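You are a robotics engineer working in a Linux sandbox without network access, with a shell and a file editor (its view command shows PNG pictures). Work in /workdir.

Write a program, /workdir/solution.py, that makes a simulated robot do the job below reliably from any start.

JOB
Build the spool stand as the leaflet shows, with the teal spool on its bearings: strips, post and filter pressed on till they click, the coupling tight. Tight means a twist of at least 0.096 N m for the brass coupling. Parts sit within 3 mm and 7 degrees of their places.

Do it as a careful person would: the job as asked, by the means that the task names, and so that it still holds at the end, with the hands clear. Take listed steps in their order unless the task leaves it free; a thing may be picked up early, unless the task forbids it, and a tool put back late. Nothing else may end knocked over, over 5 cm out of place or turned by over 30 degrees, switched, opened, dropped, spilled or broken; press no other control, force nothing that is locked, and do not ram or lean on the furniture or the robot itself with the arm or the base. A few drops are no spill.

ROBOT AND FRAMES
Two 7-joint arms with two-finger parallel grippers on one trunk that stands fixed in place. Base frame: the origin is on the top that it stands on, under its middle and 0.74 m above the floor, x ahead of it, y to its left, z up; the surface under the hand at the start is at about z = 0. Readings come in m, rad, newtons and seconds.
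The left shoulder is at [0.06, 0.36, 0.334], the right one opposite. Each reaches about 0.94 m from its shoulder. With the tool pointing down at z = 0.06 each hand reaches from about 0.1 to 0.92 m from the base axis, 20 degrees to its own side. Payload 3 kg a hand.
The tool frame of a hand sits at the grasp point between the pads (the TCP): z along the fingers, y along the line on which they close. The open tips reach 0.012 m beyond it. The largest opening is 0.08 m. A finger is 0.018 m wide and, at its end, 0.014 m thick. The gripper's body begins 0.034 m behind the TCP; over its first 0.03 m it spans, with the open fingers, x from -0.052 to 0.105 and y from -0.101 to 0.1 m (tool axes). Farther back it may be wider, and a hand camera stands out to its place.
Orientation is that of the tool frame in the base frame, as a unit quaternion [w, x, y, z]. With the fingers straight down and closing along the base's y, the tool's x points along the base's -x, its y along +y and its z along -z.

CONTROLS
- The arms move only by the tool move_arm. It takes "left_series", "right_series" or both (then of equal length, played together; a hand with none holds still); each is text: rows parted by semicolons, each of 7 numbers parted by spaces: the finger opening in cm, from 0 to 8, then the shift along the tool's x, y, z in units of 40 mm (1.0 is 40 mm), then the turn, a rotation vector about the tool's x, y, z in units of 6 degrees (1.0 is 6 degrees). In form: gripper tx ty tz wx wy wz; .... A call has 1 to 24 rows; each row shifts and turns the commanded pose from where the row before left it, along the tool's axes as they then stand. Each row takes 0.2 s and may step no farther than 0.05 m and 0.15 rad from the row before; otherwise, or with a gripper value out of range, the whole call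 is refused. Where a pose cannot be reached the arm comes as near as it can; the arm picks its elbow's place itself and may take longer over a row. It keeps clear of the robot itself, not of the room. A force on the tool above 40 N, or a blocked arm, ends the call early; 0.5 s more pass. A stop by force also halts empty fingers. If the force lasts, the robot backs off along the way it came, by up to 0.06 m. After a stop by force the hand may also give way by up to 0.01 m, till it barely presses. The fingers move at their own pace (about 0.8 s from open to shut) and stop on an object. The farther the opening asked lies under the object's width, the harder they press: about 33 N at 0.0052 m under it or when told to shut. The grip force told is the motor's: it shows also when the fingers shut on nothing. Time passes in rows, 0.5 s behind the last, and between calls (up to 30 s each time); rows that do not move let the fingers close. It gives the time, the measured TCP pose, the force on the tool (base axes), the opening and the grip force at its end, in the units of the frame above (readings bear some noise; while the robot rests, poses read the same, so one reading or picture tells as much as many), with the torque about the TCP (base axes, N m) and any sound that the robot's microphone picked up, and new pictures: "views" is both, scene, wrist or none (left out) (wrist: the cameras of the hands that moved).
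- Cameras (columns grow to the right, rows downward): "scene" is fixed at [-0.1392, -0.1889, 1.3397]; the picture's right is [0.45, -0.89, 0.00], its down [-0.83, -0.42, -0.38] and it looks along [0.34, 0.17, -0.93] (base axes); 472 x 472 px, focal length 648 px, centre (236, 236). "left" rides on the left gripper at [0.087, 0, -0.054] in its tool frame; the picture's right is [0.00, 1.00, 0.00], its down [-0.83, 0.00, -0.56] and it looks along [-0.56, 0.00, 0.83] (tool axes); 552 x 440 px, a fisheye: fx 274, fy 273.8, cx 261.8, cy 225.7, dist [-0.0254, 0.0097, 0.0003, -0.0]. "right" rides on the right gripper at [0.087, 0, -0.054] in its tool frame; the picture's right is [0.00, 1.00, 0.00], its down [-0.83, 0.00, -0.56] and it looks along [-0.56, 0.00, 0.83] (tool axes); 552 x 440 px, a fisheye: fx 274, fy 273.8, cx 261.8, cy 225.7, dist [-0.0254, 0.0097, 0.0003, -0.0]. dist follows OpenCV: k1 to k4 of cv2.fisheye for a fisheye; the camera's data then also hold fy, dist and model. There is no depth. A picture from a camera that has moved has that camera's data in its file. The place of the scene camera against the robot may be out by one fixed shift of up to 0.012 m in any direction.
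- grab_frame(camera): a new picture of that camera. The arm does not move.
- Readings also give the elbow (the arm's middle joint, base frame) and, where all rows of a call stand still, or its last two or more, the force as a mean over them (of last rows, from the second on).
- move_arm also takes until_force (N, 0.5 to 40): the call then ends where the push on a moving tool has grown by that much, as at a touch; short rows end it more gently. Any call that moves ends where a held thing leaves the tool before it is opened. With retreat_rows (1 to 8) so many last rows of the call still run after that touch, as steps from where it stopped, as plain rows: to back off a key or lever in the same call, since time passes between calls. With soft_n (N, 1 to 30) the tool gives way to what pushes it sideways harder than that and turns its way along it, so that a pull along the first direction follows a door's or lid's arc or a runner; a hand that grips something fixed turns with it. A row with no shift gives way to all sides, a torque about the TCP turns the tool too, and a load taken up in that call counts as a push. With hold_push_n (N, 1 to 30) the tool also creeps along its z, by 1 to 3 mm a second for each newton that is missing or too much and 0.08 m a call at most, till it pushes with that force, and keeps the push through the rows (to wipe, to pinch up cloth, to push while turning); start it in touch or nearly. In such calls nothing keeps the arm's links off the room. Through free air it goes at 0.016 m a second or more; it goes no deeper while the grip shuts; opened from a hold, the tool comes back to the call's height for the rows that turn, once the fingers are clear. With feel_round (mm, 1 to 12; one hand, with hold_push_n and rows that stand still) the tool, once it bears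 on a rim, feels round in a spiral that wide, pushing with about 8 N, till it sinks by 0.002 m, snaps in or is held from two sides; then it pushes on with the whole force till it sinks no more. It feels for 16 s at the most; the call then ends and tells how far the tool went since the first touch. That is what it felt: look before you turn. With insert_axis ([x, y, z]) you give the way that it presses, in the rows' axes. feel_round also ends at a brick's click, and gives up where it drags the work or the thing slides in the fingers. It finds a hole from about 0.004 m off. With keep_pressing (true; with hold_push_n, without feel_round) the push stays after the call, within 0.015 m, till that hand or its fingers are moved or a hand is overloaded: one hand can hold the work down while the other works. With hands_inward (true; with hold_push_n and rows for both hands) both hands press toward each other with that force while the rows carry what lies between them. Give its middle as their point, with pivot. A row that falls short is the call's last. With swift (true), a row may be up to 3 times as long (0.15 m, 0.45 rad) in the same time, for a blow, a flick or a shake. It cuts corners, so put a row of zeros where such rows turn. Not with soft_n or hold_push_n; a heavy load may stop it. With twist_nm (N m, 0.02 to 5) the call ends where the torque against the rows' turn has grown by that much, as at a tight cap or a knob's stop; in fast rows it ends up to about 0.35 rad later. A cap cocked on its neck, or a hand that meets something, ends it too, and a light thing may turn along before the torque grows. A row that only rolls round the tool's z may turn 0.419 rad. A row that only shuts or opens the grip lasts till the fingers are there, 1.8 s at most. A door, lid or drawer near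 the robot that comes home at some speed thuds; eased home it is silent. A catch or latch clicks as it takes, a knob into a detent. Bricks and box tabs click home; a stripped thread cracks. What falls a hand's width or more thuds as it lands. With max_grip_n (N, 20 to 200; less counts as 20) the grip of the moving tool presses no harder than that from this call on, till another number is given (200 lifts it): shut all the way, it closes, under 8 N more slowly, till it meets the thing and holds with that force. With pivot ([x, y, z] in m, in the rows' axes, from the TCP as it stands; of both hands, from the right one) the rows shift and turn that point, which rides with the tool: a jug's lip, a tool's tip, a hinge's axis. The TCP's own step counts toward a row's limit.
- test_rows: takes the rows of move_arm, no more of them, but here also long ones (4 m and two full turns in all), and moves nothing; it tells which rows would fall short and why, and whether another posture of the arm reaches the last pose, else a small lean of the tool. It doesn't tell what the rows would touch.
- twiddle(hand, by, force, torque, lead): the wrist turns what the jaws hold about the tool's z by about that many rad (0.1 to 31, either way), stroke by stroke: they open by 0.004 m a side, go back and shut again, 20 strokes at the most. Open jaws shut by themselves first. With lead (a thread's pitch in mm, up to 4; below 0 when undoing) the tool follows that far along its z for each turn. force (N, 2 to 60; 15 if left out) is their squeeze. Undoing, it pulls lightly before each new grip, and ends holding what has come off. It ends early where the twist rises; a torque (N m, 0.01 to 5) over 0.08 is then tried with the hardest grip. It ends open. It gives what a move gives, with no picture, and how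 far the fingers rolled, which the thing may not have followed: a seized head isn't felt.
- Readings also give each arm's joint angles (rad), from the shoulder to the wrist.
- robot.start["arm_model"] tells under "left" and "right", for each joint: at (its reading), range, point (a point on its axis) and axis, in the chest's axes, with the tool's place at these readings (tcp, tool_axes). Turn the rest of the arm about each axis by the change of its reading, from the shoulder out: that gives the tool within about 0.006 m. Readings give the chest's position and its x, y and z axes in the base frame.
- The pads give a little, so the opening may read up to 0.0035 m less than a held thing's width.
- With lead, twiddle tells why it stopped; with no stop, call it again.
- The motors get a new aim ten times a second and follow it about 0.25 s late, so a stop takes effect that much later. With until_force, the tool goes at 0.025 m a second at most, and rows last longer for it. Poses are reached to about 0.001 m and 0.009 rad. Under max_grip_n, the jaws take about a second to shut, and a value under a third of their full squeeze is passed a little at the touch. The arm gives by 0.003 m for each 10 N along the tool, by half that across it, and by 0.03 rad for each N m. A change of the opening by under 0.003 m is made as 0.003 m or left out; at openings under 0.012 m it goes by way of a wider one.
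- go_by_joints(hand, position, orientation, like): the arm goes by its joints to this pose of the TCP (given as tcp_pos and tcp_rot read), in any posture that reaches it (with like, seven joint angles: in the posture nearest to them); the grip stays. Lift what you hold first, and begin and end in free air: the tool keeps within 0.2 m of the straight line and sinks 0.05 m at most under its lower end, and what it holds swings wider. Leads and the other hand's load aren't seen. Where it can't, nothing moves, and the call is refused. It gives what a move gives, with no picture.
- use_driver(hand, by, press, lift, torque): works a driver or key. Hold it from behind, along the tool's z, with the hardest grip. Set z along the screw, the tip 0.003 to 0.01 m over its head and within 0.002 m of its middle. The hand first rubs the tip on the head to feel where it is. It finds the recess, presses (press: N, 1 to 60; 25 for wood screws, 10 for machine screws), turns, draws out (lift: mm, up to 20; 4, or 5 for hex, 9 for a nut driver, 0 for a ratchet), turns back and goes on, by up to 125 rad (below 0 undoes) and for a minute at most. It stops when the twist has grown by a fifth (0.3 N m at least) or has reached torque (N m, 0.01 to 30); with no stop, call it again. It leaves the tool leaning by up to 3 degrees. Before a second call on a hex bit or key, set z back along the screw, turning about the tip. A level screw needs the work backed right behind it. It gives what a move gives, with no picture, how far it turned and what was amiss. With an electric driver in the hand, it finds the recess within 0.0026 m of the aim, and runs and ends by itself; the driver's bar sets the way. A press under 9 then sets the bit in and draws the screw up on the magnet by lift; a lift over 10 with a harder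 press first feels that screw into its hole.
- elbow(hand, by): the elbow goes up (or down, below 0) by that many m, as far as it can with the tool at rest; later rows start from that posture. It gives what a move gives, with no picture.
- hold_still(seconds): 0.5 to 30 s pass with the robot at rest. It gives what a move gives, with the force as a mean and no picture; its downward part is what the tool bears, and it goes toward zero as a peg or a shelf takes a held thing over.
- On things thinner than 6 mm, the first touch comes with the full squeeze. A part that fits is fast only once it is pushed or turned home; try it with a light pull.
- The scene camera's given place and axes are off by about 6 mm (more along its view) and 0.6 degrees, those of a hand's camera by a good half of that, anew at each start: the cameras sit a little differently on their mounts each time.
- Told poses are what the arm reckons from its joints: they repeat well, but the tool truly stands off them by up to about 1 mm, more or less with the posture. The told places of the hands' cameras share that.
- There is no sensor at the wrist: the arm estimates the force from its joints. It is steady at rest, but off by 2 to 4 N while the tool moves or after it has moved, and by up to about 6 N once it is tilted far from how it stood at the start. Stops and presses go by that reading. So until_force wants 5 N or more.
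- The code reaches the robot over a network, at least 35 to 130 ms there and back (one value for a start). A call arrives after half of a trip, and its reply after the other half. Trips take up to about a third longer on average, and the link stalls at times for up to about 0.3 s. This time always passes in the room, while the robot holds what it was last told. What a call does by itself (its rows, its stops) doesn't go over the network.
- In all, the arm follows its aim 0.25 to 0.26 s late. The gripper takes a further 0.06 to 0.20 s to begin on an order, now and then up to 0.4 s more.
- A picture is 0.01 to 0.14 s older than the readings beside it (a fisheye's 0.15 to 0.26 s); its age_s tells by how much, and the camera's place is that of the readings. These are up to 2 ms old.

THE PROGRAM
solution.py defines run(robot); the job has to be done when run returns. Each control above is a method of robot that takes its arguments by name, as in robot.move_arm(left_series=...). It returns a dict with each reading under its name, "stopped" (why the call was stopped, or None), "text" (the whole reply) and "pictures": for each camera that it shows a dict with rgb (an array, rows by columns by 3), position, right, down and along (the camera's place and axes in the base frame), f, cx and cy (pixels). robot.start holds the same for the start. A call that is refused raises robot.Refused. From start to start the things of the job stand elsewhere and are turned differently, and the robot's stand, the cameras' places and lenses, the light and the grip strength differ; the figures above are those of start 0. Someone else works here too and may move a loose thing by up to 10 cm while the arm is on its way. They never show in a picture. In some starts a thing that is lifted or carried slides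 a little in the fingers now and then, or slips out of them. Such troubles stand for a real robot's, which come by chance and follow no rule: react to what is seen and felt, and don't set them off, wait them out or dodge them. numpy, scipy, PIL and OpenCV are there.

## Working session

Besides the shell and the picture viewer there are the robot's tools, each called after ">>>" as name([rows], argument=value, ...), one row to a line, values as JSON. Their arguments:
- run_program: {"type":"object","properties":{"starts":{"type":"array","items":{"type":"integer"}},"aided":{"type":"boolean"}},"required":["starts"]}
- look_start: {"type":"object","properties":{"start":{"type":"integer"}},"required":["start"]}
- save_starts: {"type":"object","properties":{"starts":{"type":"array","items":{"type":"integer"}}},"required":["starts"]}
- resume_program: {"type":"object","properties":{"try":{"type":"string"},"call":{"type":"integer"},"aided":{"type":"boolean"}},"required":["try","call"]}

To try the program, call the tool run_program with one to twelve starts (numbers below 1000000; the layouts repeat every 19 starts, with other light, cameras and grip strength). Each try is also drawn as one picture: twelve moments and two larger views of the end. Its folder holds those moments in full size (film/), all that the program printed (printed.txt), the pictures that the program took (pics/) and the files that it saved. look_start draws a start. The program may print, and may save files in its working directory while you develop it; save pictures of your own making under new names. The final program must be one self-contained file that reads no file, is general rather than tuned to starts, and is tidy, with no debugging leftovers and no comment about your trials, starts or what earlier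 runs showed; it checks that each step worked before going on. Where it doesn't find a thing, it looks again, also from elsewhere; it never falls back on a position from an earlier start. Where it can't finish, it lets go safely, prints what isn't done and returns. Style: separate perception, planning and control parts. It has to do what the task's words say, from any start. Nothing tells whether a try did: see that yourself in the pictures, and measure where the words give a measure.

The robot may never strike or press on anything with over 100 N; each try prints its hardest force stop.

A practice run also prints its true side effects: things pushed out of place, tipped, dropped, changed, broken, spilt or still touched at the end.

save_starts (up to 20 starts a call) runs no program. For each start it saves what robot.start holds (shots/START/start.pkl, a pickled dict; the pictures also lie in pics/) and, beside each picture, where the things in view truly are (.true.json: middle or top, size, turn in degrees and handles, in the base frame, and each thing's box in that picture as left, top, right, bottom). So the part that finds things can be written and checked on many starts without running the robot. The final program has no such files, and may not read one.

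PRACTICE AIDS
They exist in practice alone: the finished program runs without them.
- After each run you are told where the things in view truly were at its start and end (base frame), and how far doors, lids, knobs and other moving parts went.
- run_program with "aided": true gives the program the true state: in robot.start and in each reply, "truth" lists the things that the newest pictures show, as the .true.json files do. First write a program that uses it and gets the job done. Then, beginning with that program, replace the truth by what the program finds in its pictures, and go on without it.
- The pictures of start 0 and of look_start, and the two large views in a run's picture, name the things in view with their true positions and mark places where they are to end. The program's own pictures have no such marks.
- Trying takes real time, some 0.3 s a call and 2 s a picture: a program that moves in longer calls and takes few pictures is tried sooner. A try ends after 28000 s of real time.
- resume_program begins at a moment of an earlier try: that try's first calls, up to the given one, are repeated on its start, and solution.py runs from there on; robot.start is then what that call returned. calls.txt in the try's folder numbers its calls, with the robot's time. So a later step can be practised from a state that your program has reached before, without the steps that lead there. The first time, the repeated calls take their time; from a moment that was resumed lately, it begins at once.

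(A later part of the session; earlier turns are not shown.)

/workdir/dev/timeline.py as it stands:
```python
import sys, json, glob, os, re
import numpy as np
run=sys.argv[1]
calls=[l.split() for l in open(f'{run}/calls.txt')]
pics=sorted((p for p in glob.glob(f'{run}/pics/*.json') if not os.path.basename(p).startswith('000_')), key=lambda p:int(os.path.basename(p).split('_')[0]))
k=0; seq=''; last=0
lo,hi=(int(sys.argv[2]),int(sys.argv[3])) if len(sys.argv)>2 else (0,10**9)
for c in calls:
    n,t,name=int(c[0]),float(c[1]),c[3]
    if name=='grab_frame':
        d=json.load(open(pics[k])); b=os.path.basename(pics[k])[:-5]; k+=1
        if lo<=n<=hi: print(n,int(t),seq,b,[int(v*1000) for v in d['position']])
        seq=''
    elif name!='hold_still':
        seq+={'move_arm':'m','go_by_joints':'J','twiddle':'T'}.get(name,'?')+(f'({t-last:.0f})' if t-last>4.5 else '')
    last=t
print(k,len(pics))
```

>>> run_program(starts=[137,138,139,140,141,142,143,144,190,150])

```text
start 137: the program ran to its end; ended at 1507 s after 1080 calls; force stops 0; side effects: none; picture: runs/094_start137/film.png
truly, at the start (base frame, m): white stand base middle [0.402, -0.024, 0.007], turned -47.0 degrees; blue side frame middle [0.184, -0.017, 0.012], turned -142.0 degrees; blue side frame middle [0.474, 0.269, 0.012], turned 7.0 degrees; ball bearing middle [0.235, -0.171, 0.015], turned -90.0 degrees; ball bearing middle [0.277, -0.171, 0.015], turned -90.0 degrees; ball bearing middle [0.319, -0.171, 0.015], turned -90.0 degrees; ball bearing middle [0.361, -0.171, 0.015], turned -90.0 degrees; teal filament spool middle [0.433, -0.259, 0.084], turned 16.0 degrees; yellow cover strip middle [0.404, 0.16, 0.005], turned -82.0 degrees; yellow cover strip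 middle [0.466, 0.157, 0.005], turned -90.0 degrees; blue guide post middle [0.308, 0.226, 0.01], turned -23.0 degrees; brass coupling middle [0.3, 0.369, 0.009], turned 173.0 degrees; pink dust filter middle [0.195, 0.112, 0.011], turned -5.0 degrees; grey spool chock middle [0.433, -0.259, 0.011], turned -74.0 degrees; leaflet middle [0.634, -0.02, 0.133], turned -90.0 degrees; grey bearing holder middle [0.298, -0.171, 0.008], turned -90.0 degrees
truly, at the end (base frame, m): white stand base middle [0.341, 0.002, 0.007], turned -47.0 degrees; blue side frame middle [0.305, 0.003, 0.027], turned -137.0 degrees; blue side frame middle [0.34, -0.034, 0.027], turned 43.0 degrees; teal filament spool middle [0.323, -0.015, 0.116], turned 43.0 degrees; yellow cover strip middle [0.348, -0.042, 0.037], turned 43.0 degrees; yellow cover strip middle [0.297, 0.011, 0.037], turned -137.0 degrees; blue guide post middle [0.397, 0.054, 0.042], turned -47.0 degrees; brass coupling middle [0.397, 0.054, 0.083], turned 103.0 degrees; pink dust filter middle [0.397, 0.054, 0.101], turned -85.0 degrees; green motor driver middle [0.415, -0.45, 0.011], turned -90.0 degrees; purple motor driver middle [0.365, -0.45, 0.011], turned -90.0 degrees; green motor driver middle [0.365, -0.395, 0.011], turned -90.0 degrees; blue radio module middle [0.425, -0.395, 0.007], turned -90.0 degrees; green motor driver middle [0.315, -0.45, 0.011], turned -90.0 degrees; purple motor driver middle [0.315, -0.395, 0.011], turned -90.0 degrees; grey spool chock middle [0.433, -0.259, 0.011], turned -74.0 degrees
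The stand is built.

start 138: the program ran to its end; ended at 3428 s after 2386 calls; force stops 0; side effects: none; picture: runs/094_start138/film.png
truly, at the start (base frame, m): white stand base middle [0.395, -0.046, 0.007], turned 90.0 degrees; blue side frame middle [0.301, 0.091, 0.012], turned -137.0 degrees; blue side frame middle [0.391, 0.301, 0.012], turned 57.0 degrees; ball bearing middle [0.263, -0.137, 0.015], turned -116.0 degrees; ball bearing middle [0.301, -0.155, 0.015], turned -116.0 degrees; ball bearing middle [0.339, -0.173, 0.015], turned -116.0 degrees; ball bearing middle [0.377, -0.192, 0.015], turned -116.0 degrees; teal filament spool middle [0.381, -0.283, 0.084], turned 6.0 degrees; yellow cover strip middle [0.426, 0.109, 0.005], turned -90.0 degrees; yellow cover strip middle [0.488, 0.083, 0.005], turned -86.0 degrees; blue guide post middle [0.207, 0.325, 0.01], turned -177.0 degrees; brass coupling middle [0.584, 0.279, 0.009], turned 122.0 degrees; pink dust filter middle [0.115, 0.198, 0.011], turned 176.0 degrees; grey spool chock middle [0.381, -0.283, 0.011], turned -84.0 degrees; grey bearing holder middle [0.32, -0.164, 0.008], turned -116.0 degrees; leaflet middle [0.634, -0.02, 0.133], turned -90.0 degrees
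truly, at the end (base frame, m): white stand base middle [0.36, -0.022, 0.007], turned 89.0 degrees; blue side frame middle [0.386, -0.048, 0.027], turned -1.0 degrees; blue side frame middle [0.387, 0.002, 0.027], turned 179.0 degrees; ball bearing middle [0.431, -0.051, 0.037], turned -3.0 degrees; teal filament spool middle [0.381, -0.283, 0.084], turned 6.0 degrees; yellow cover strip middle [0.426, 0.109, 0.005], turned -90.0 degrees; yellow cover strip middle [0.488, 0.083, 0.005], turned -86.0 degrees; blue guide post middle [0.207, 0.325, 0.01], turned -177.0 degrees; brass coupling middle [0.584, 0.279, 0.009], turned 122.0 degrees; pink dust filter middle [0.115, 0.198, 0.011], turned 176.0 degrees; leaflet middle [0.634, -0.62, 0.133], turned -90.0 degrees
Trouble: the right hand is shut and empty.
Trouble: the left hand is shut and empty.
Trouble: no bearing is to be found.
Trouble: the right arm ended 2 mm short: stopped in row 1 (right hand): the arm was blocked (arm near the robot's body); the commanded pose is now the measured one.
Trouble: no bearing is to be found.
Trouble: no bearing is to be found.
Trouble: no bearing is to be found.
Trouble: no bearing is to be found.
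Trouble: no bearing is to be found.
Trouble: no hand can get at the bearing.
Trouble: no hand can get at the bearing.
Giving up: there have been too many troubles. Not done: bearing, strip, strip, post, coupling, filter, spool

start 139: the program ran to its end; ended at 3096 s after 2205 calls; force stops 2, the hardest at 40 N; side effects: none; picture: runs/094_start139/film.png
truly, at the start (base frame, m): white stand base middle [0.356, -0.013, 0.007], turned -99.0 degrees; blue side frame middle [0.194, 0.147, 0.012], turned -14.0 degrees; blue side frame middle [0.203, 0.346, 0.012], turned 62.0 degrees; ball bearing middle [0.371, -0.137, 0.015], turned -121.0 degrees; ball bearing middle [0.408, -0.158, 0.015], turned -121.0 degrees; ball bearing middle [0.444, -0.179, 0.015], turned -121.0 degrees; ball bearing middle [0.48, -0.201, 0.015], turned -121.0 degrees; teal filament spool middle [0.393, -0.302, 0.084], turned -27.0 degrees; yellow cover strip middle [0.42, 0.136, 0.005], turned -83.0 degrees; yellow cover strip middle [0.499, 0.065, 0.005], turned -99.0 degrees; blue guide post middle [0.339, 0.219, 0.01], turned -45.0 degrees; brass coupling middle [0.474, 0.244, 0.009], turned 49.0 degrees; pink dust filter middle [0.41, 0.248, 0.011], turned -70.0 degrees; grey bearing holder middle [0.426, -0.169, 0.008], turned -121.0 degrees; grey spool chock middle [0.393, -0.302, 0.011], turned -117.0 degrees; leaflet middle [0.634, -0.02, 0.133], turned -90.0 degrees
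truly, at the end (base frame, m): white stand base middle [0.447, -0.055, 0.007], turned -120.0 degrees; blue side frame middle [0.411, -0.064, 0.027], turned -30.0 degrees; blue side frame middle [0.436, -0.02, 0.027], turned 150.0 degrees; ball bearing middle [0.304, 0.079, 0.004], turned 85.0 degrees; ball bearing middle [0.37, -0.045, 0.037], turned 145.0 degrees; ball bearing middle [0.448, -0.09, 0.037], turned -32.0 degrees; ball bearing middle [0.477, -0.039, 0.037], turned -29.0 degrees; teal filament spool middle [0.344, -0.15, 0.04], turned -24.0 degrees; yellow cover strip middle [0.395, -0.089, 0.017], turned -25.0 degrees; yellow cover strip middle [0.442, -0.01, 0.037], turned 150.0 degrees; blue guide post middle [0.513, -0.092, 0.042], turned 60.0 degrees; brass coupling middle [0.513, -0.092, 0.083], turned 91.0 degrees; pink dust filter middle [0.513, -0.092, 0.101], turned -91.0 degrees; leaflet middle [0.654, -0.02, 0.133], turned -90.0 degrees; grey bearing holder middle [0.425, -0.167, 0.008], turned -121.0 degrees
Trouble: the spool is not to be seen on its seat.
Trouble: the left arm ended 24 mm short: stopped in row 4 (left hand): the force on the tool changed by as much as was asked; the commanded pose now lies on the row's line, as far along as the tool got.
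Trouble: the right arm ended 27 mm short: stopped in row 3 (right hand): the force on the tool changed by as much as was asked; the commanded pose now lies on the row's line, as far along as the tool got.
Trouble: the right arm ended 12 mm short: None.
Trouble: no spool is to be found.
Trouble: the right arm was stopped on its way: stopped (right hand): the force on the tool passed its limit at 40 N (the readings are from after the stop); the commanded pose is now the measured one.
Trouble: no spool is to be found.
Trouble: no spool is to be found.
Trouble: the right arm was stopped on its way: stopped (right hand): the force on the tool passed its limit at 40 N (the readings are from after the stop); the commanded pose is now the measured one.
Trouble: no spool is to be found.
Giving up: there have been too many troubles. Not done: spool

start 140: the program ran to its end; ended at 1997 s after 1478 calls; force stops 0; side effects: none; picture: runs/094_start140/film.png
truly, at the start (base frame, m): white stand base middle [0.204, -0.043, 0.007], turned 63.0 degrees; blue side frame middle [0.146, 0.184, 0.012], turned -57.0 degrees; blue side frame middle [0.346, 0.137, 0.012], turned 99.0 degrees; ball bearing middle [0.357, -0.142, 0.015], turned -73.0 degrees; ball bearing middle [0.397, -0.13, 0.015], turned -73.0 degrees; ball bearing middle [0.437, -0.118, 0.015], turned -73.0 degrees; ball bearing middle [0.477, -0.106, 0.015], turned -73.0 degrees; teal filament spool middle [0.365, -0.248, 0.084], turned 11.0 degrees; yellow cover strip middle [0.422, 0.133, 0.005], turned -101.0 degrees; yellow cover strip middle [0.483, 0.15, 0.005], turned -90.0 degrees; blue guide post middle [0.253, 0.336, 0.01], turned -111.0 degrees; brass coupling middle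 [0.44, 0.291, 0.009], turned -144.0 degrees; pink dust filter middle [0.376, 0.037, 0.011], turned 122.0 degrees; grey spool chock middle [0.365, -0.248, 0.011], turned -79.0 degrees; blue radio module middle [0.425, -0.395, 0.007], turned -90.0 degrees; grey bearing holder middle [0.417, -0.124, 0.008], turned -73.0 degrees
truly, at the end (base frame, m): white stand base middle [0.286, 0.009, 0.007], turned 58.0 degrees; blue side frame middle [0.294, -0.027, 0.027], turned -32.0 degrees; blue side frame middle [0.321, 0.016, 0.027], turned 148.0 degrees; ball bearing middle [0.361, -0.005, 0.037], turned 148.0 degrees; teal filament spool middle [0.308, -0.005, 0.116], turned 148.0 degrees; yellow cover strip middle [0.288, -0.036, 0.037], turned -32.0 degrees; blue guide post middle [0.221, 0.049, 0.042], turned -123.0 degrees; pink dust filter middle [0.221, 0.049, 0.101], turned 158.0 degrees; green motor driver middle [0.415, -0.45, 0.011], turned -90.0 degrees; purple motor driver middle [0.365, -0.45, 0.011], turned -90.0 degrees; green motor driver middle [0.365, -0.395, 0.011], turned -90.0 degrees; blue radio module middle [0.425, -0.395, 0.007], turned -90.0 degrees; green motor driver middle [0.315, -0.45, 0.011], turned -90.0 degrees; purple motor driver middle [0.315, -0.395, 0.011], turned -90.0 degrees; grey spool chock middle [0.365, -0.248, 0.011], turned -79.0 degrees; leaflet middle [0.634, -0.62, 0.133], turned -90.0 degrees
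Trouble: the right hand is shut and empty.
Trouble: the right arm ended 5 mm short: stopped in row 6 (right hand): the force on the tool changed by as much as was asked; the commanded pose now lies on the row's line, as far along as the tool got.
Trouble: the right arm ended 44 mm short: None.
The stand is built.

start 141: the program ran to its end; ended at 1961 s after 1386 calls; force stops 1, the hardest at 40 N; side effects: none; picture: runs/094_start141/film.png
truly, at the start (base frame, m): white stand base middle [0.398, 0.093, 0.007], turned -101.0 degrees; blue side frame middle [0.201, 0.249, 0.012], turned -102.0 degrees; blue side frame middle [0.157, 0.055, 0.012], turned -115.0 degrees; ball bearing middle [0.221, -0.072, 0.015], turned -82.0 degrees; ball bearing middle [0.263, -0.066, 0.015], turned -82.0 degrees; ball bearing middle [0.304, -0.06, 0.015], turned -82.0 degrees; ball bearing middle [0.346, -0.055, 0.015], turned -82.0 degrees; teal filament spool middle [0.243, -0.18, 0.084], turned 6.0 degrees; yellow cover strip middle [0.369, 0.287, 0.005], turned -60.0 degrees; yellow cover strip middle [0.443, 0.244, 0.005], turned -91.0 degrees; blue guide post middle [0.356, 0.417, 0.01], turned 149.0 degrees; brass coupling middle [0.524, 0.314, 0.009], turned 178.0 degrees; pink dust filter middle [0.541, 0.445, 0.011], turned 151.0 degrees; leaflet middle [0.62, 0.073, 0.133], turned -88.0 degrees; grey bearing holder middle [0.284, -0.063, 0.008], turned -82.0 degrees; blue radio module middle [0.425, -0.295, 0.007], turned -90.0 degrees
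truly, at the end (base frame, m): white stand base middle [0.359, 0.08, 0.007], turned -102.0 degrees; blue side frame middle [0.329, 0.061, 0.027], turned -12.0 degrees; blue side frame middle [0.339, 0.11, 0.027], turned 168.0 degrees; teal filament spool middle [0.334, 0.085, 0.116], turned -12.0 degrees; yellow cover strip middle [0.326, 0.05, 0.037], turned 168.0 degrees; yellow cover strip middle [0.341, 0.122, 0.037], turned -12.0 degrees; blue guide post middle [0.434, 0.065, 0.042], turned -101.0 degrees; brass coupling middle [0.434, 0.065, 0.083], turned 108.0 degrees; pink dust filter middle [0.434, 0.065, 0.101], turned 138.0 degrees; green motor driver middle [0.365, -0.295, 0.011], turned -90.0 degrees; blue radio module middle [0.425, -0.295, 0.007], turned -90.0 degrees; purple motor driver middle [0.315, -0.295, 0.011], turned -90.0 degrees; grey spool chock middle [0.243, -0.18, 0.011], turned -84.0 degrees; grey bearing holder middle [0.284, -0.063, 0.008], turned -82.0 degrees; purple motor driver middle [0.365, -0.35, 0.011], turned -90.0 degrees; green motor driver middle [0.415, -0.35, 0.011], turned -90.0 degrees
Trouble: the left arm ended 1 mm short: stopped in row 6 (left hand): the force on the tool passed its limit at 40 N (the readings are from after the stop); the commanded pose is now the measured one.
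Trouble: the strip is not where it should be.
Trouble: the arms find no free way.
Trouble: the left hand is shut and empty.
Trouble: the left hand is shut and empty.
The stand is built.

start 142: the program ran to its end; ended at 1789 s after 1296 calls; force stops 0; side effects: none; picture: runs/094_start142/film.png
truly, at the start (base frame, m): white stand base middle [0.181, 0.113, 0.007], turned -46.0 degrees; blue side frame middle [0.47, 0.411, 0.012], turned -97.0 degrees; blue side frame middle [0.388, 0.027, 0.012], turned 112.0 degrees; ball bearing middle [0.211, -0.115, 0.015], turned -91.0 degrees; ball bearing middle [0.253, -0.116, 0.015], turned -91.0 degrees; ball bearing middle [0.295, -0.117, 0.015], turned -91.0 degrees; ball bearing middle [0.337, -0.117, 0.015], turned -91.0 degrees; teal filament spool middle [0.346, -0.195, 0.084], turned 9.0 degrees; yellow cover strip middle [0.362, 0.18, 0.005], turned -109.0 degrees; yellow cover strip middle [0.437, 0.242, 0.005], turned -88.0 degrees; blue guide post middle [0.279, 0.317, 0.01], turned -92.0 degrees; brass coupling middle [0.173, 0.366, 0.009], turned 52.0 degrees; pink dust filter middle [0.294, 0.252, 0.011], turned -22.0 degrees; leaflet middle [0.573, 0.075, 0.133], turned -91.0 degrees; grey spool chock middle [0.346, -0.195, 0.011], turned -81.0 degrees; grey bearing holder middle [0.274, -0.116, 0.008], turned -91.0 degrees
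truly, at the end (base frame, m): white stand base middle [0.304, 0.121, 0.007], turned -62.0 degrees; blue side frame middle [0.293, 0.087, 0.027], turned 28.0 degrees; blue side frame middle [0.27, 0.132, 0.027], turned -152.0 degrees; ball bearing middle [0.334, 0.106, 0.037], turned 27.0 degrees; ball bearing middle [0.255, 0.063, 0.037], turned -152.0 degrees; teal filament spool middle [0.282, 0.109, 0.116], turned 28.0 degrees; yellow cover strip middle [0.299, 0.077, 0.037], turned 28.0 degrees; yellow cover strip middle [0.265, 0.142, 0.037], turned -152.0 degrees; blue guide post middle [0.372, 0.157, 0.042], turned 118.0 degrees; brass coupling middle [0.372, 0.157, 0.083], turned 152.0 degrees; pink dust filter middle [0.372, 0.157, 0.101], turned 157.0 degrees; leaflet middle [0.573, 0.075, 0.133], turned -91.0 degrees; grey spool chock middle [0.346, -0.195, 0.011], turned -81.0 degrees; blue radio module middle [0.375, -0.345, 0.007], turned -90.0 degrees; grey bearing holder middle [0.274, -0.116, 0.008], turned -91.0 degrees; green motor driver middle [0.315, -0.345, 0.011], turned -90.0 degrees
The stand is built.

start 143: the program ran to its end; ended at 1641 s after 1182 calls; force stops 0; side effects: none; picture: runs/094_start143/film.png
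truly, at the start (base frame, m): white stand base middle [0.199, 0.019, 0.007], turned -14.0 degrees; blue side frame middle [0.294, 0.232, 0.012], turned 4.0 degrees; blue side frame middle [0.364, -0.017, 0.012], turned 79.0 degrees; ball bearing middle [0.277, -0.155, 0.015], turned -101.0 degrees; ball bearing middle [0.318, -0.163, 0.015], turned -101.0 degrees; ball bearing middle [0.359, -0.171, 0.015], turned -101.0 degrees; ball bearing middle [0.4, -0.179, 0.015], turned -101.0 degrees; teal filament spool middle [0.404, -0.281, 0.084], turned 10.0 degrees; yellow cover strip middle [0.403, 0.19, 0.005], turned -96.0 degrees; yellow cover strip middle [0.469, 0.182, 0.005], turned -77.0 degrees; blue guide post middle [0.461, 0.035, 0.01], turned 46.0 degrees; brass coupling middle [0.44, 0.288, 0.009], turned -11.0 degrees; pink dust filter middle [0.265, 0.309, 0.011], turned -99.0 degrees; leaflet middle [0.612, 0.022, 0.133], turned -90.0 degrees; grey spool chock middle [0.404, -0.281, 0.011], turned -80.0 degrees; grey bearing holder middle [0.338, -0.167, 0.008], turned -101.0 degrees
truly, at the end (base frame, m): white stand base middle [0.304, 0.083, 0.007], turned -14.0 degrees; blue side frame middle [0.273, 0.064, 0.027], turned -104.0 degrees; blue side frame middle [0.322, 0.052, 0.027], turned 76.0 degrees; ball bearing middle [0.336, 0.094, 0.037], turned 77.0 degrees; ball bearing middle [0.281, 0.108, 0.037], turned -104.0 degrees; ball bearing middle [0.259, 0.021, 0.037], turned 79.0 degrees; teal filament spool middle [0.298, 0.057, 0.116], turned 76.0 degrees; yellow cover strip middle [0.333, 0.049, 0.037], turned -104.0 degrees; yellow cover strip middle [0.262, 0.067, 0.037], turned -104.0 degrees; blue guide post middle [0.322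, 0.157, 0.042], turned 166.0 degrees; pink dust filter middle [0.322, 0.157, 0.101], turned 34.0 degrees; grey bearing holder middle [0.338, -0.167, 0.008], turned -101.0 degrees; leaflet middle [0.612, 0.022, 0.133], turned -90.0 degrees; grey spool chock middle [0.404, -0.281, 0.011], turned -80.0 degrees; green motor driver middle [0.365, -0.395, 0.011], turned -90.0 degrees; blue radio module middle [0.425, -0.395, 0.007], turned -90.0 degrees
Trouble: the coupling is not where it should be.
The stand is built.

start 144: the program ran to its end; ended at 1800 s after 1347 calls; force stops 0; side effects: none; picture: runs/094_start144/film.png
truly, at the start (base frame, m): white stand base middle [0.302, -0.02, 0.007], turned 2.0 degrees; blue side frame middle [0.234, 0.206, 0.012], turned 104.0 degrees; blue side frame middle [0.373, 0.305, 0.012], turned -161.0 degrees; ball bearing middle [0.245, -0.172, 0.015], turned -81.0 degrees; ball bearing middle [0.286, -0.166, 0.015], turned -81.0 degrees; ball bearing middle [0.328, -0.159, 0.015], turned -81.0 degrees; ball bearing middle [0.369, -0.153, 0.015], turned -81.0 degrees; teal filament spool middle [0.34, -0.264, 0.084], turned 2.0 degrees; yellow cover strip middle [0.403, 0.123, 0.005], turned -89.0 degrees; yellow cover strip middle [0.48, 0.188, 0.005], turned -103.0 degrees; blue guide post middle [0.316, 0.16, 0.01], turned -9.0 degrees; brass coupling middle [0.478, 0.098, 0.009], turned 177.0 degrees; pink dust filter middle [0.483, 0.349, 0.011], turned 75.0 degrees; leaflet middle [0.626, 0.007, 0.133], turned -88.0 degrees; blue radio module middle [0.425, -0.395, 0.007], turned -90.0 degrees; grey spool chock middle [0.34, -0.264, 0.011], turned -88.0 degrees
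truly, at the end (base frame, m): white stand base middle [0.313, 0.019, 0.007], turned -5.0 degrees; blue side frame middle [0.337, -0.009, 0.027], turned 85.0 degrees; blue side frame middle [0.286, -0.004, 0.027], turned -95.0 degrees; ball bearing middle [0.286, 0.041, 0.037], turned -93.0 degrees; ball bearing middle [0.28, -0.049, 0.037], turned 85.0 degrees; ball bearing middle [0.343, 0.036, 0.037], turned -93.0 degrees; ball bearing middle [0.336, -0.054, 0.037], turned 87.0 degrees; teal filament spool middle [0.31, -0.007, 0.116], turned 85.0 degrees; yellow cover strip middle [0.348, -0.01, 0.037], turned -95.0 degrees; yellow cover strip middle [0.275, -0.004, 0.037], turned -95.0 degrees; blue guide post middle [0.319, 0.095, 0.042], turned -5.0 degrees; brass coupling middle [0.319, 0.095, 0.083], turned -155.0 degrees; pink dust filter middle [0.319, 0.095, 0.101], turned 116.0 degrees; leaflet middle [0.626, 0.007, 0.133], turned -88.0 degrees; grey spool chock middle [0.34, -0.264, 0.011], turned -88.0 degrees; grey bearing holder middle [0.307, -0.163, 0.008], turned -81.0 degrees
Trouble: there is no way to the strip's place.
Trouble: the right hand is shut and empty.
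Trouble: the right hand is shut and empty.
Trouble: the filter lies the other way round.
The stand is built.

start 190: the program ran to its end; ended at 1655 s after 1240 calls; force stops 0; side effects: none; picture: runs/094_start190/film.png
truly, at the start (base frame, m): white stand base middle [0.216, 0.11, 0.007], turned -178.0 degrees; blue side frame middle [0.482, 0.282, 0.012], turned 23.0 degrees; blue side frame middle [0.389, -0.002, 0.012], turned -16.0 degrees; ball bearing middle [0.36, -0.197, 0.015], turned -96.0 degrees; ball bearing middle [0.402, -0.201, 0.015], turned -96.0 degrees; ball bearing middle [0.444, -0.206, 0.015], turned -96.0 degrees; teal filament spool middle [0.448, -0.287, 0.084], turned -10.0 degrees; yellow cover strip middle [0.425, 0.133, 0.005], turned -100.0 degrees; yellow cover strip middle [0.483, 0.15, 0.005], turned -90.0 degrees; blue guide post middle [0.332, 0.191, 0.01], turned -45.0 degrees; brass coupling middle [0.311, 0.121, 0.009], turned -113.0 degrees; pink dust filter middle [0.118, 0.177, 0.011], turned -51.0 degrees; leaflet middle [0.618, 0.005, 0.133], turned -92.0 degrees; grey spool chock middle [0.448, -0.287, 0.011], turned -100.0 degrees; grey bearing holder middle [0.381, -0.199, 0.008], turned -96.0 degrees
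truly, at the end (base frame, m): white stand base middle [0.281, -0.042, 0.007], turned -163.0 degrees; blue side frame middle [0.298, -0.01, 0.027], turned 107.0 degrees; blue side frame middle [0.249, -0.025, 0.027], turned -73.0 degrees; ball bearing middle [0.287, 0.034, 0.037], turned 106.0 degrees; teal filament spool middle [0.274, -0.017, 0.116], turned -73.0 degrees; yellow cover strip middle [0.238, -0.028, 0.037], turned -73.0 degrees; yellow cover strip middle [0.309, -0.007, 0.037], turned -73.0 degrees; blue guide post middle [0.304, -0.115, 0.042], turned 18.0 degrees; brass coupling middle [0.304, -0.115, 0.083], turned -72.0 degrees; pink dust filter middle [0.304, -0.115, 0.101], turned 96.0 degrees; grey bearing holder middle [0.381, -0.199, 0.008], turned -96.0 degrees; grey spool chock middle [0.449, -0.287, 0.011], turned -100.0 degrees; leaflet middle [0.618, 0.005, 0.133], turned -92.0 degrees; green motor driver middle [0.365, -0.395, 0.011], turned -90.0 degrees; blue radio module middle [0.425, -0.395, 0.007], turned -90.0 degrees; purple motor driver middle [0.315, -0.395, 0.011], turned -90.0 degrees
Trouble: the right arm ended 10 mm short: None.
Trouble: the right arm ended 8 mm short: None.
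Trouble: the right arm ended 40 mm short: None.
The stand is built.

start 150: the program ran to its end; ended at 1906 s after 1359 calls; force stops 1, the hardest at 40 N; side effects: none; picture: runs/094_start150/film.png
truly, at the start (base frame, m): white stand base middle [0.336, 0.353, 0.007], turned 102.0 degrees; blue side frame middle [0.217, 0.5, 0.012], turned 6.0 degrees; blue side frame middle [0.352, 0.504, 0.012], turned -86.0 degrees; ball bearing middle [0.227, 0.215, 0.015], turned -92.0 degrees; ball bearing middle [0.269, 0.214, 0.015], turned -92.0 degrees; ball bearing middle [0.311, 0.213, 0.015], turned -92.0 degrees; ball bearing middle [0.353, 0.211, 0.015], turned -92.0 degrees; teal filament spool middle [0.386, 0.109, 0.084], turned -15.0 degrees; yellow cover strip middle [0.421, 0.514, 0.005], turned -94.0 degrees; yellow cover strip middle [0.477, 0.52, 0.005], turned -85.0 degrees; blue guide post middle [0.529, 0.686, 0.01], turned -166.0 degrees; brass coupling middle [0.176, 0.301, 0.009], turned -136.0 degrees; pink dust filter middle [0.17, 0.702, 0.011], turned -75.0 degrees; blue radio module middle [0.425, 0.005, 0.007], turned -90.0 degrees; green motor driver middle [0.415, -0.05, 0.011], turned -90.0 degrees; grey spool chock middle [0.386, 0.109, 0.011], turned -105.0 degrees
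truly, at the end (base frame, m): white stand base middle [0.361, 0.369, 0.007], turned 128.0 degrees; blue side frame middle [0.397, 0.365, 0.027], turned 38.0 degrees; blue side frame middle [0.365, 0.405, 0.027], turned -142.0 degrees; ball bearing middle [0.399, 0.435, 0.037], turned 126.0 degrees; ball bearing middle [0.434, 0.391, 0.037], turned 38.0 degrees; ball bearing middle [0.363, 0.335, 0.037], turned -141.0 degrees; teal filament spool middle [0.381, 0.385, 0.116], turned -141.0 degrees; yellow cover strip middle [0.358, 0.414, 0.037], turned -142.0 degrees; yellow cover strip middle [0.404, 0.356, 0.037], turned -142.0 degrees; blue guide post middle [0.301, 0.322, 0.042], turned 129.0 degrees; brass coupling middle [0.301, 0.322, 0.083], turned -81.0 degrees; pink dust filter middle [0.301, 0.322, 0.101], turned 158.0 degrees; leaflet middle [0.626, 0.409, 0.133], turned -89.0 degrees
Trouble: the left arm ended 1 mm short: stopped in row 6 (left hand): the force on the tool passed its limit at 40 N (the readings are from after the stop); the commanded pose is now the measured one.
The stand is built.
```

```bash
cd /workdir; python3 dev/timeline.py runs/094_start139 1000 1420 | cut -c1-70; grep -n "def fit_spool" -B2 -A40 dev/src/75_fitting.py; grep -n "^class Job" -A110 dev/src/75_fitting.py
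```

```text
1003 1398 mmJJJJJmJJJ 1064_left [655, -110, 340]
1004 1398  1065_right [347, -51, 209]
1007 1401 m 1068_left [655, -110, 340]
1008 1401  1069_right [346, -51, 186]
1020 1415 mmmmmmmmmm 1082_left [655, -110, 340]
1021 1415  1083_right [347, -51, 221]
1030 1427 mJJJJmm 1092_right [339, -274, 289]
1033 1429 m 1095_right [340, -273, 248]
1039 1436 mmmm 1101_right [339, -274, 287]
1049 1450 JJJJmJJm 1111_left [483, 262, 257]
1050 1450  1112_right [274, 9, 311]
1053 1457 m(6) 1115_left [483, 262, 257]
1054 1458  1116_right [275, 12, 280]
1065 1475 m(7)mmmmmmmm 1128_left [483, 262, 257]
1066 1475  1129_right [276, 11, 310]
1072 1487 J(7)JJm 1135_right [361, -248, 252]
1076 1492 Jm 1139_right [333, -351, 245]
1081 1500 JJm 1144_right [501, -262, 220]
1087 1507 JJJm 1150_right [518, -6, 235]
1093 1515 JJJm 1156_right [326, -184, 219]
1099 1522 mJJm 1162_right [151, 68, 265]
1111 1543 mJJJJJmJJm 1174_left [267, 9, 311]
1112 1544  1175_right [480, -270, 257]
1114 1545  1177_left [267, 9, 311]
1115 1545  1178_right [480, -270, 257]
1125 1558 mmmmJJJm 1189_right [518, -11, 234]
1130 1565 JJm 1194_right [326, -190, 220]
1137 1574 mJJJm 1201_right [150, 63, 266]
1145 1586 mJJmJJ 1209_left [563, 196, 256]
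1146 1586  1210_right [272, 14, 311]
1148 1592  1212_left [563, 196, 256]
1149 1593  1213_right [272, 14, 311]
1161 1607 mmmmJJJJJm 1225_right [331, -9, 285]
1166 1614 JJm 1230_right [388, -187, 220]
1172 1621 mJJm 1236_right [527, 52, 219]
1180 1637 m(8)JJJJm 1245_left [577, 235, 268]
1185 1646 JJm 1250_left [266, 122, 297]
1189 1650 Jm 1254_left [328, 292, 297]
1197 1666 J(7)JJmJm 1262_right [534, -75, 275]
1201 1671 Jm 1266_right [285, -131, 304]
1205 1676 Jm 1270_right [285, 112, 304]
1210 1711 J(31)Jm 1275_left [341, 269, 308]
1216 1719 JJJm 1281_left [292, -14, 250]
1221 1728 JJm 1287_left [531, 218, 296]
1226 1737 J(6)Jm 1292_right [140, -47, 328]
1231 1745 JJm 1297_right [370, -120, 251]
1237 1754 JJJm 1303_right [208, 162, 250]
1246 1767 JJJJJJm 1312_left [359, 170, 268]
1250 1771 Jm 1316_left [275, -13, 250]
1254 1775 Jm 1320_left [399, 255, 289]
1258 1779 Jm 1324_right [496, -432, 269]
1262 1784 Jm 1328_right [268, -315, 297]
1266 1789 Jm 1332_right [376, -129, 298]
1270 1793 Jm 1336_right [442, 17, 269]
1274 1799 Jm 1340_right [457, -184, 251]
1280 1807 JJJm 1346_right [592, 112, 343]
1286 1824 J(10)JJm 1353_right [376, -192, 309]
1291 1830 JJm 1358_right [128, -26, 289]
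1297 1837 JJJm 1364_right [358, -425, 289]
1302 1844 JJm 1369_left [473, 294, 268]
1307 1851 JJm 1374_left [496, -40, 289]
1313 1860 JJJm 1380_left [582, 380, 250]
1318 1871 J(7)Jm 1385_right [648, -277, 327]
1324 1879 JJJm 1391_right [421, -341, 251]
1329 1886 JJm 1396_right [497, -55, 289]
1333 1891 Jm 1400_left [292, 430, 308]
1338 1897 JJm 1405_left [436, 181, 250]
1345 1909 JJJJm 1412_left [507, 481, 297]
1350 1914 JJm 1418_left [388, 391, 309]
1354 1918 Jm 1422_left [357, 233, 289]
1358 1922 Jm 1426_left [414, 390, 289]
1362 1926 Jm 1430_right [495, -323, 268]
1366 1931 Jm 1434_right [268, -439, 298]
1370 1936 Jm 1438_right [376, -626, 298]
1376 1944 JJJm 1444_left [638, 504, 308]
1381 1950 JJm 1449_left [406, 391, 251]
1386 1956 JJm 1454_left [582, 181, 250]
1391 1962 JJm 1459_right [338, -628, 310]
1396 1967 JJm 1464_right [358, -330, 290]
1405 1980 JJJJJJm 1473_right [47, -700, 289]
1411 1988 JJJm 1479_right [582, -702, 309]
1417 1997 JJJm 1485_right [420, -415, 251]
433 433
14:class Job:
15-    """The fitting of one part by one hand, with the other watching or helping. Offsets from the seat are in mm."""
16-
17-    def __init__(self, crew, part, seat, fitting):
18-        self.crew, self.cell, self.part, self.seat, self.fitting = crew, crew.cell, part, seat, fitting
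19-        self.arm, self.helper = crew.arms[fitting.side], crew.arms[OTHER[fitting.side]]
20-        self.cameras, self.grasp = [fitting.side], fitting.hold.pose
21-        self.clicks, self.first_try = crew.link.clicks, self.holds_part
22-
23-    @property
24-    def holds_part(self):
25-        return self.part.carrier in SIDES
26-
27-    @property
28-    def clicked(self):
29-        return self.crew.link.clicks > self.clicks
30-
31-    def tool(self, x=0.0, y=0.0, z=0.0):
32-        """The tool's pose with the part at that offset."""
33-        return self.seat.at(np.array([x, y, z]) * MM) @ self.fitting.spin @ self.grasp
34-
35-    def left_to_go(self):
36-        """How far the part still is from its seat, along the way in, in mm."""
37-        return (self.arm.pose - self.tool())[:3, 3] @ self.seat.carrier.pose()[:3, 2] / MM
38-
39-    def bring(self):
40-        """Takes the hand to the start of its way to the seat, and the other hand to where it is to help or to watch."""
41-        crew, planned = self.crew, self.seat.at()
42-        if self.fitting.helping:
43-            self.helper.set_grip(self.fitting.pinch[1].opening)
44-            route = plan_standby(crew.route(), self.fitting)
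45-        else:
46-            route = plan_watch(self.cell, crew.route(), self.fitting, self.seat)
47-        if route or self.fitting.helping:
48-            crew.go(route)
49-            self.cameras = SIDES
50-        else:
51-            crew.travel(self.arm.side, self.fitting.line)
52-        self.sight(touched=True)
53-        if apart(planned, self.seat.at())[0] > 12 * MM:
54-            raise Trouble("the base has been moved")
55-
56-    def sight(self, touched=False, carried=True):
57-        """Corrects the places of the base, of what is fast on it and, if it has been carried, of the held part; gives the views."""
58-        base = self.cell.base.doubt(*LYING if touched else RESTING)
59-        held = [self.part] * (self.holds_part and carried)
60-        views = self.crew.sight(self.cameras, [base, *self.cell.landmarks(), *held], self.arm.side)
61-        self.grasp = inverse(self.part.place.pose) if held else self.grasp
62-        return views
63-
64-    def bring_helper(self):
65-        """Takes the other hand on to the start of its way to the frame that it is to pinch."""
66-        self.crew.go(first_of(plan_help(self.crew.route(), self.fitting) for _ in range(3)))
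67-        self.helper.way_out = [self.helper.aim]
68-
69-    def pinch(self, frame_pose, views):
70-        """The other hand takes the frame at that pose gently; the views tell how the hands stand to each other."""
71-        _, pinch = self.fitting.pinch
72-        goal = self.helper.pose @ inverse(views[0].tools[self.helper.side].pose) @ frame_pose @ pinch.pose
73-        self.helper.way_out = [goal @ shift(z=-PINCH_RUN)]
74-        self.helper.reach(goal @ shift(z=-0.03))
75-        self.helper.reach(goal, step=0.004, until_force=8)
76-        self.helper.set_grip(0, 20)
77-
78-    def set_on(self, clear, short):
79-        """Lowers the part from a height at which it is clear; it has to come that near to its seat before it meets anything."""
80-        if not self.holds_part:
81-            self.grip_again()
82-        for attempt in itertools.takewhile(lambda _: self.left_to_go() > short, itertools.count()):
83-            if attempt == len(SET_AIMS):
84-                raise Trouble(f"the {self.part.name} does not go into its place")
85-            self.arm.way_out = [self.tool(*self.seat.way[0] / MM)]
86-            self.arm.reach(self.tool(z=clear + 10), step=0.012)
87-            self.sight(touched=attempt > 0)
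88-            self.arm.creep(self.tool(*SET_AIMS[attempt], clear), (0, 0, -0.008))
89-            self.arm.line(self.tool(*SET_AIMS[attempt], -4), step=0.002, until_force=6)
90-        self.settle()
91-
92-    def settle(self):
93-        """From now on the part counts as sitting on its seat, and the hand leaves it upwards."""
94-        self.cell.seat(self.part, self.seat, UPRIGHT if self.part.name == "strip" else self.fitting.spin)
95-        self.arm.way_out = [shift(z=0.055) @ self.arm.aim]
96-
97-    def seek(self, part):
98-        """Looks how a part sits; gives the agreement (None if it is hidden) and its offset from its seat."""
99-        return seek_on_seat(self.cell, [view.steadied() for view in self.sight(touched=True)], part)
100-
101-    def grip_again(self):
102-        """Takes hold of a part that is on its seat already, or part of the way there."""
103-        goal = self.tool(z=max(self.seek(self.part)[1][2] / MM, 0))
104-        self.arm.way_out = [shift(z=0.05) @ goal]
105-        self.arm.reach(shift(z=0.03) @ goal)
106-        self.arm.reach(goal, step=0.004, until_force=8)
107-        grip(self.arm, self.part, self.fitting.hold)
108-        del self.cell.fitted[self.seat.step]
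109-        self.part.grasp = self.fitting.hold
110-        self.part.hand_to(self.arm.side, inverse(self.grasp), *GRIPPED)
111-
112-    def check_click(self):
113-        """On a second try, the part may have clicked home in the first."""
114-        if self.first_try and not self.clicked:
115-            raise Trouble(f"the {self.part.name} has not clicked")
116-
117-    def release(self):
118-        self.arm.set_grip(self.fitting.hold.opening)
119-        self.arm.leave()
120-
121-    def verify(self, distance=2.5, angle=5):
122-        """Looks whether the part sits within so many mm and degrees of its seat. On a second try, it has been felt there."""
123-        score, off = self.seek(self.part)
124-        if score is not None and score < 0.3 and self.first_try:
```

View /workdir/runs/094_start139/film.png

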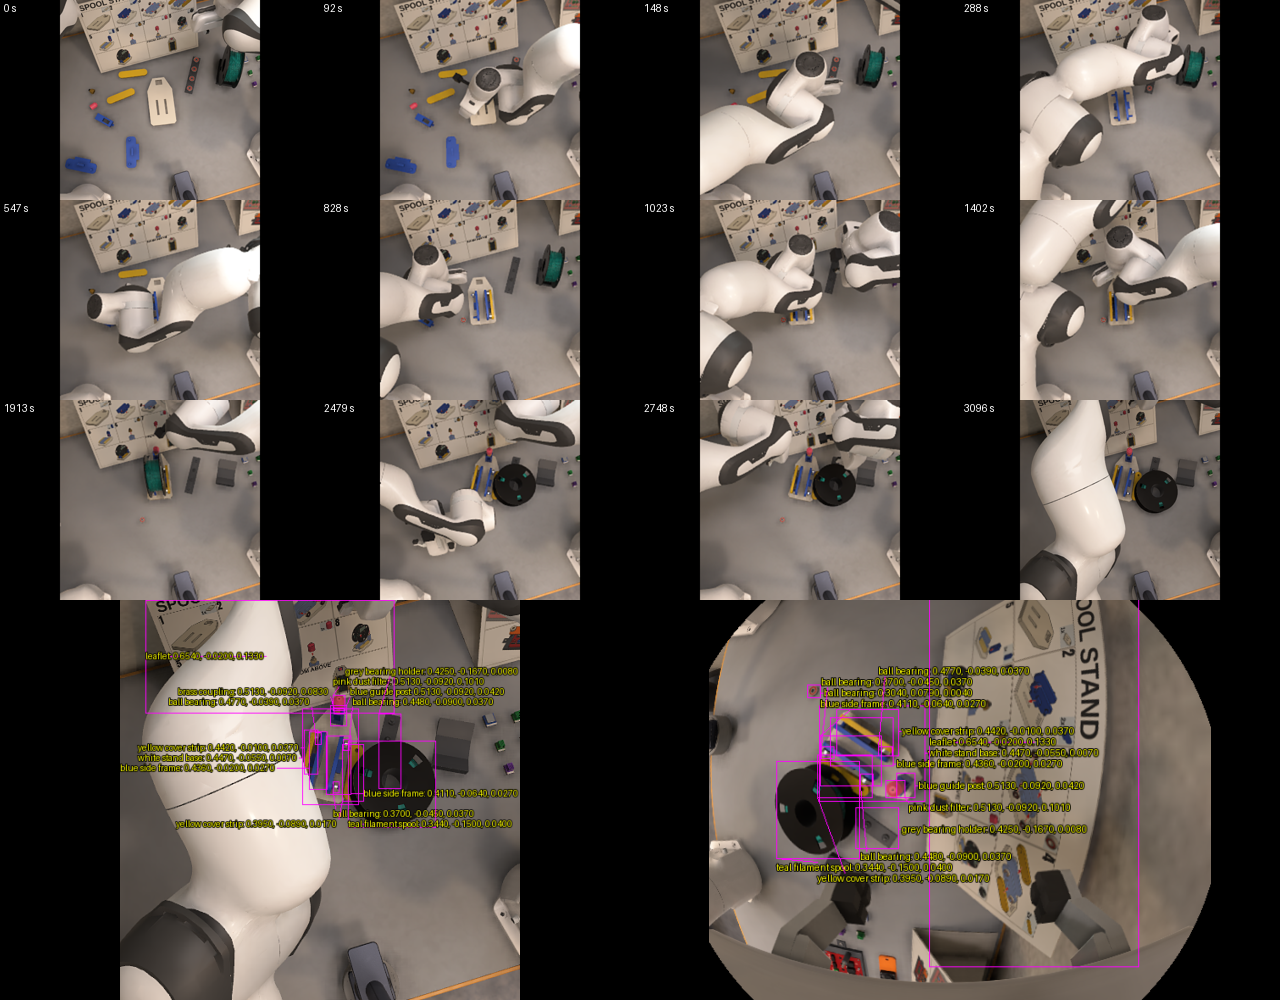

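```bash
cd /workdir; md5sum solution.py dev/final_v3.py; wc -l dev/src/*; ls runs | tail -20; cat runs/094_start139/printed.txt; echo ------; cat runs/094_start138/printed.txt
```

```text
5e3b2a770000aa510ef11dbab63c00ab  solution.py
5e3b2a770000aa510ef11dbab63c00ab  dev/final_v3.py
   172 dev/src/00_head.py
    27 dev/src/10_hand.py
    87 dev/src/15_shapes.py
    73 dev/src/16_kit.py
   281 dev/src/20_fit.py
   159 dev/src/25_find.py
   273 dev/src/30_cell.py
   462 dev/src/40_kin.py
   160 dev/src/45_grasps.py
   438 dev/src/50_plans.py
   137 dev/src/60_arm.py
    92 dev/src/65_crew.py
    87 dev/src/68_survey.py
   280 dev/src/70_skills.py
   293 dev/src/75_fitting.py
    91 dev/src/80_task.py
  3112 total
092_start127
092_start128
092_start129
092_start130
092_start131
092_start132
092_start134
092_start135
092_start136
093_start131
094_start137
094_start138
094_start139
094_start140
094_start141
094_start142
094_start143
094_start144
094_start150
094_start190
Trouble: the spool is not to be seen on its seat.
Trouble: the left arm ended 24 mm short: stopped in row 4 (left hand): the force on the tool changed by as much as was asked; the commanded pose now lies on the row's line, as far along as the tool got.
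Trouble: the right arm ended 27 mm short: stopped in row 3 (right hand): the force on the tool changed by as much as was asked; the commanded pose now lies on the row's line, as far along as the tool got.
Trouble: the right arm ended 12 mm short: None.
Trouble: no spool is to be found.
Trouble: the right arm was stopped on its way: stopped (right hand): the force on the tool passed its limit at 40 N (the readings are from after the stop); the commanded pose is now the measured one.
Trouble: no spool is to be found.
Trouble: no spool is to be found.
Trouble: the right arm was stopped on its way: stopped (right hand): the force on the tool passed its limit at 40 N (the readings are from after the stop); the commanded pose is now the measured one.
Trouble: no spool is to be found.
Giving up: there have been too many troubles. Not done: spool
------
Trouble: the right hand is shut and empty.
Trouble: the left hand is shut and empty.
Trouble: no bearing is to be found.
Trouble: the right arm ended 2 mm short: stopped in row 1 (right hand): the arm was blocked (arm near the robot's body); the commanded pose is now the measured one.
Trouble: no bearing is to be found.
Trouble: no bearing is to be found.
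Trouble: no bearing is to be found.
Trouble: no bearing is to be found.
Trouble: no bearing is to be found.
Trouble: no hand can get at the bearing.
Trouble: no hand can get at the bearing.
Giving up: there have been too many troubles. Not done: bearing, strip, strip, post, coupling, filter, spool
```

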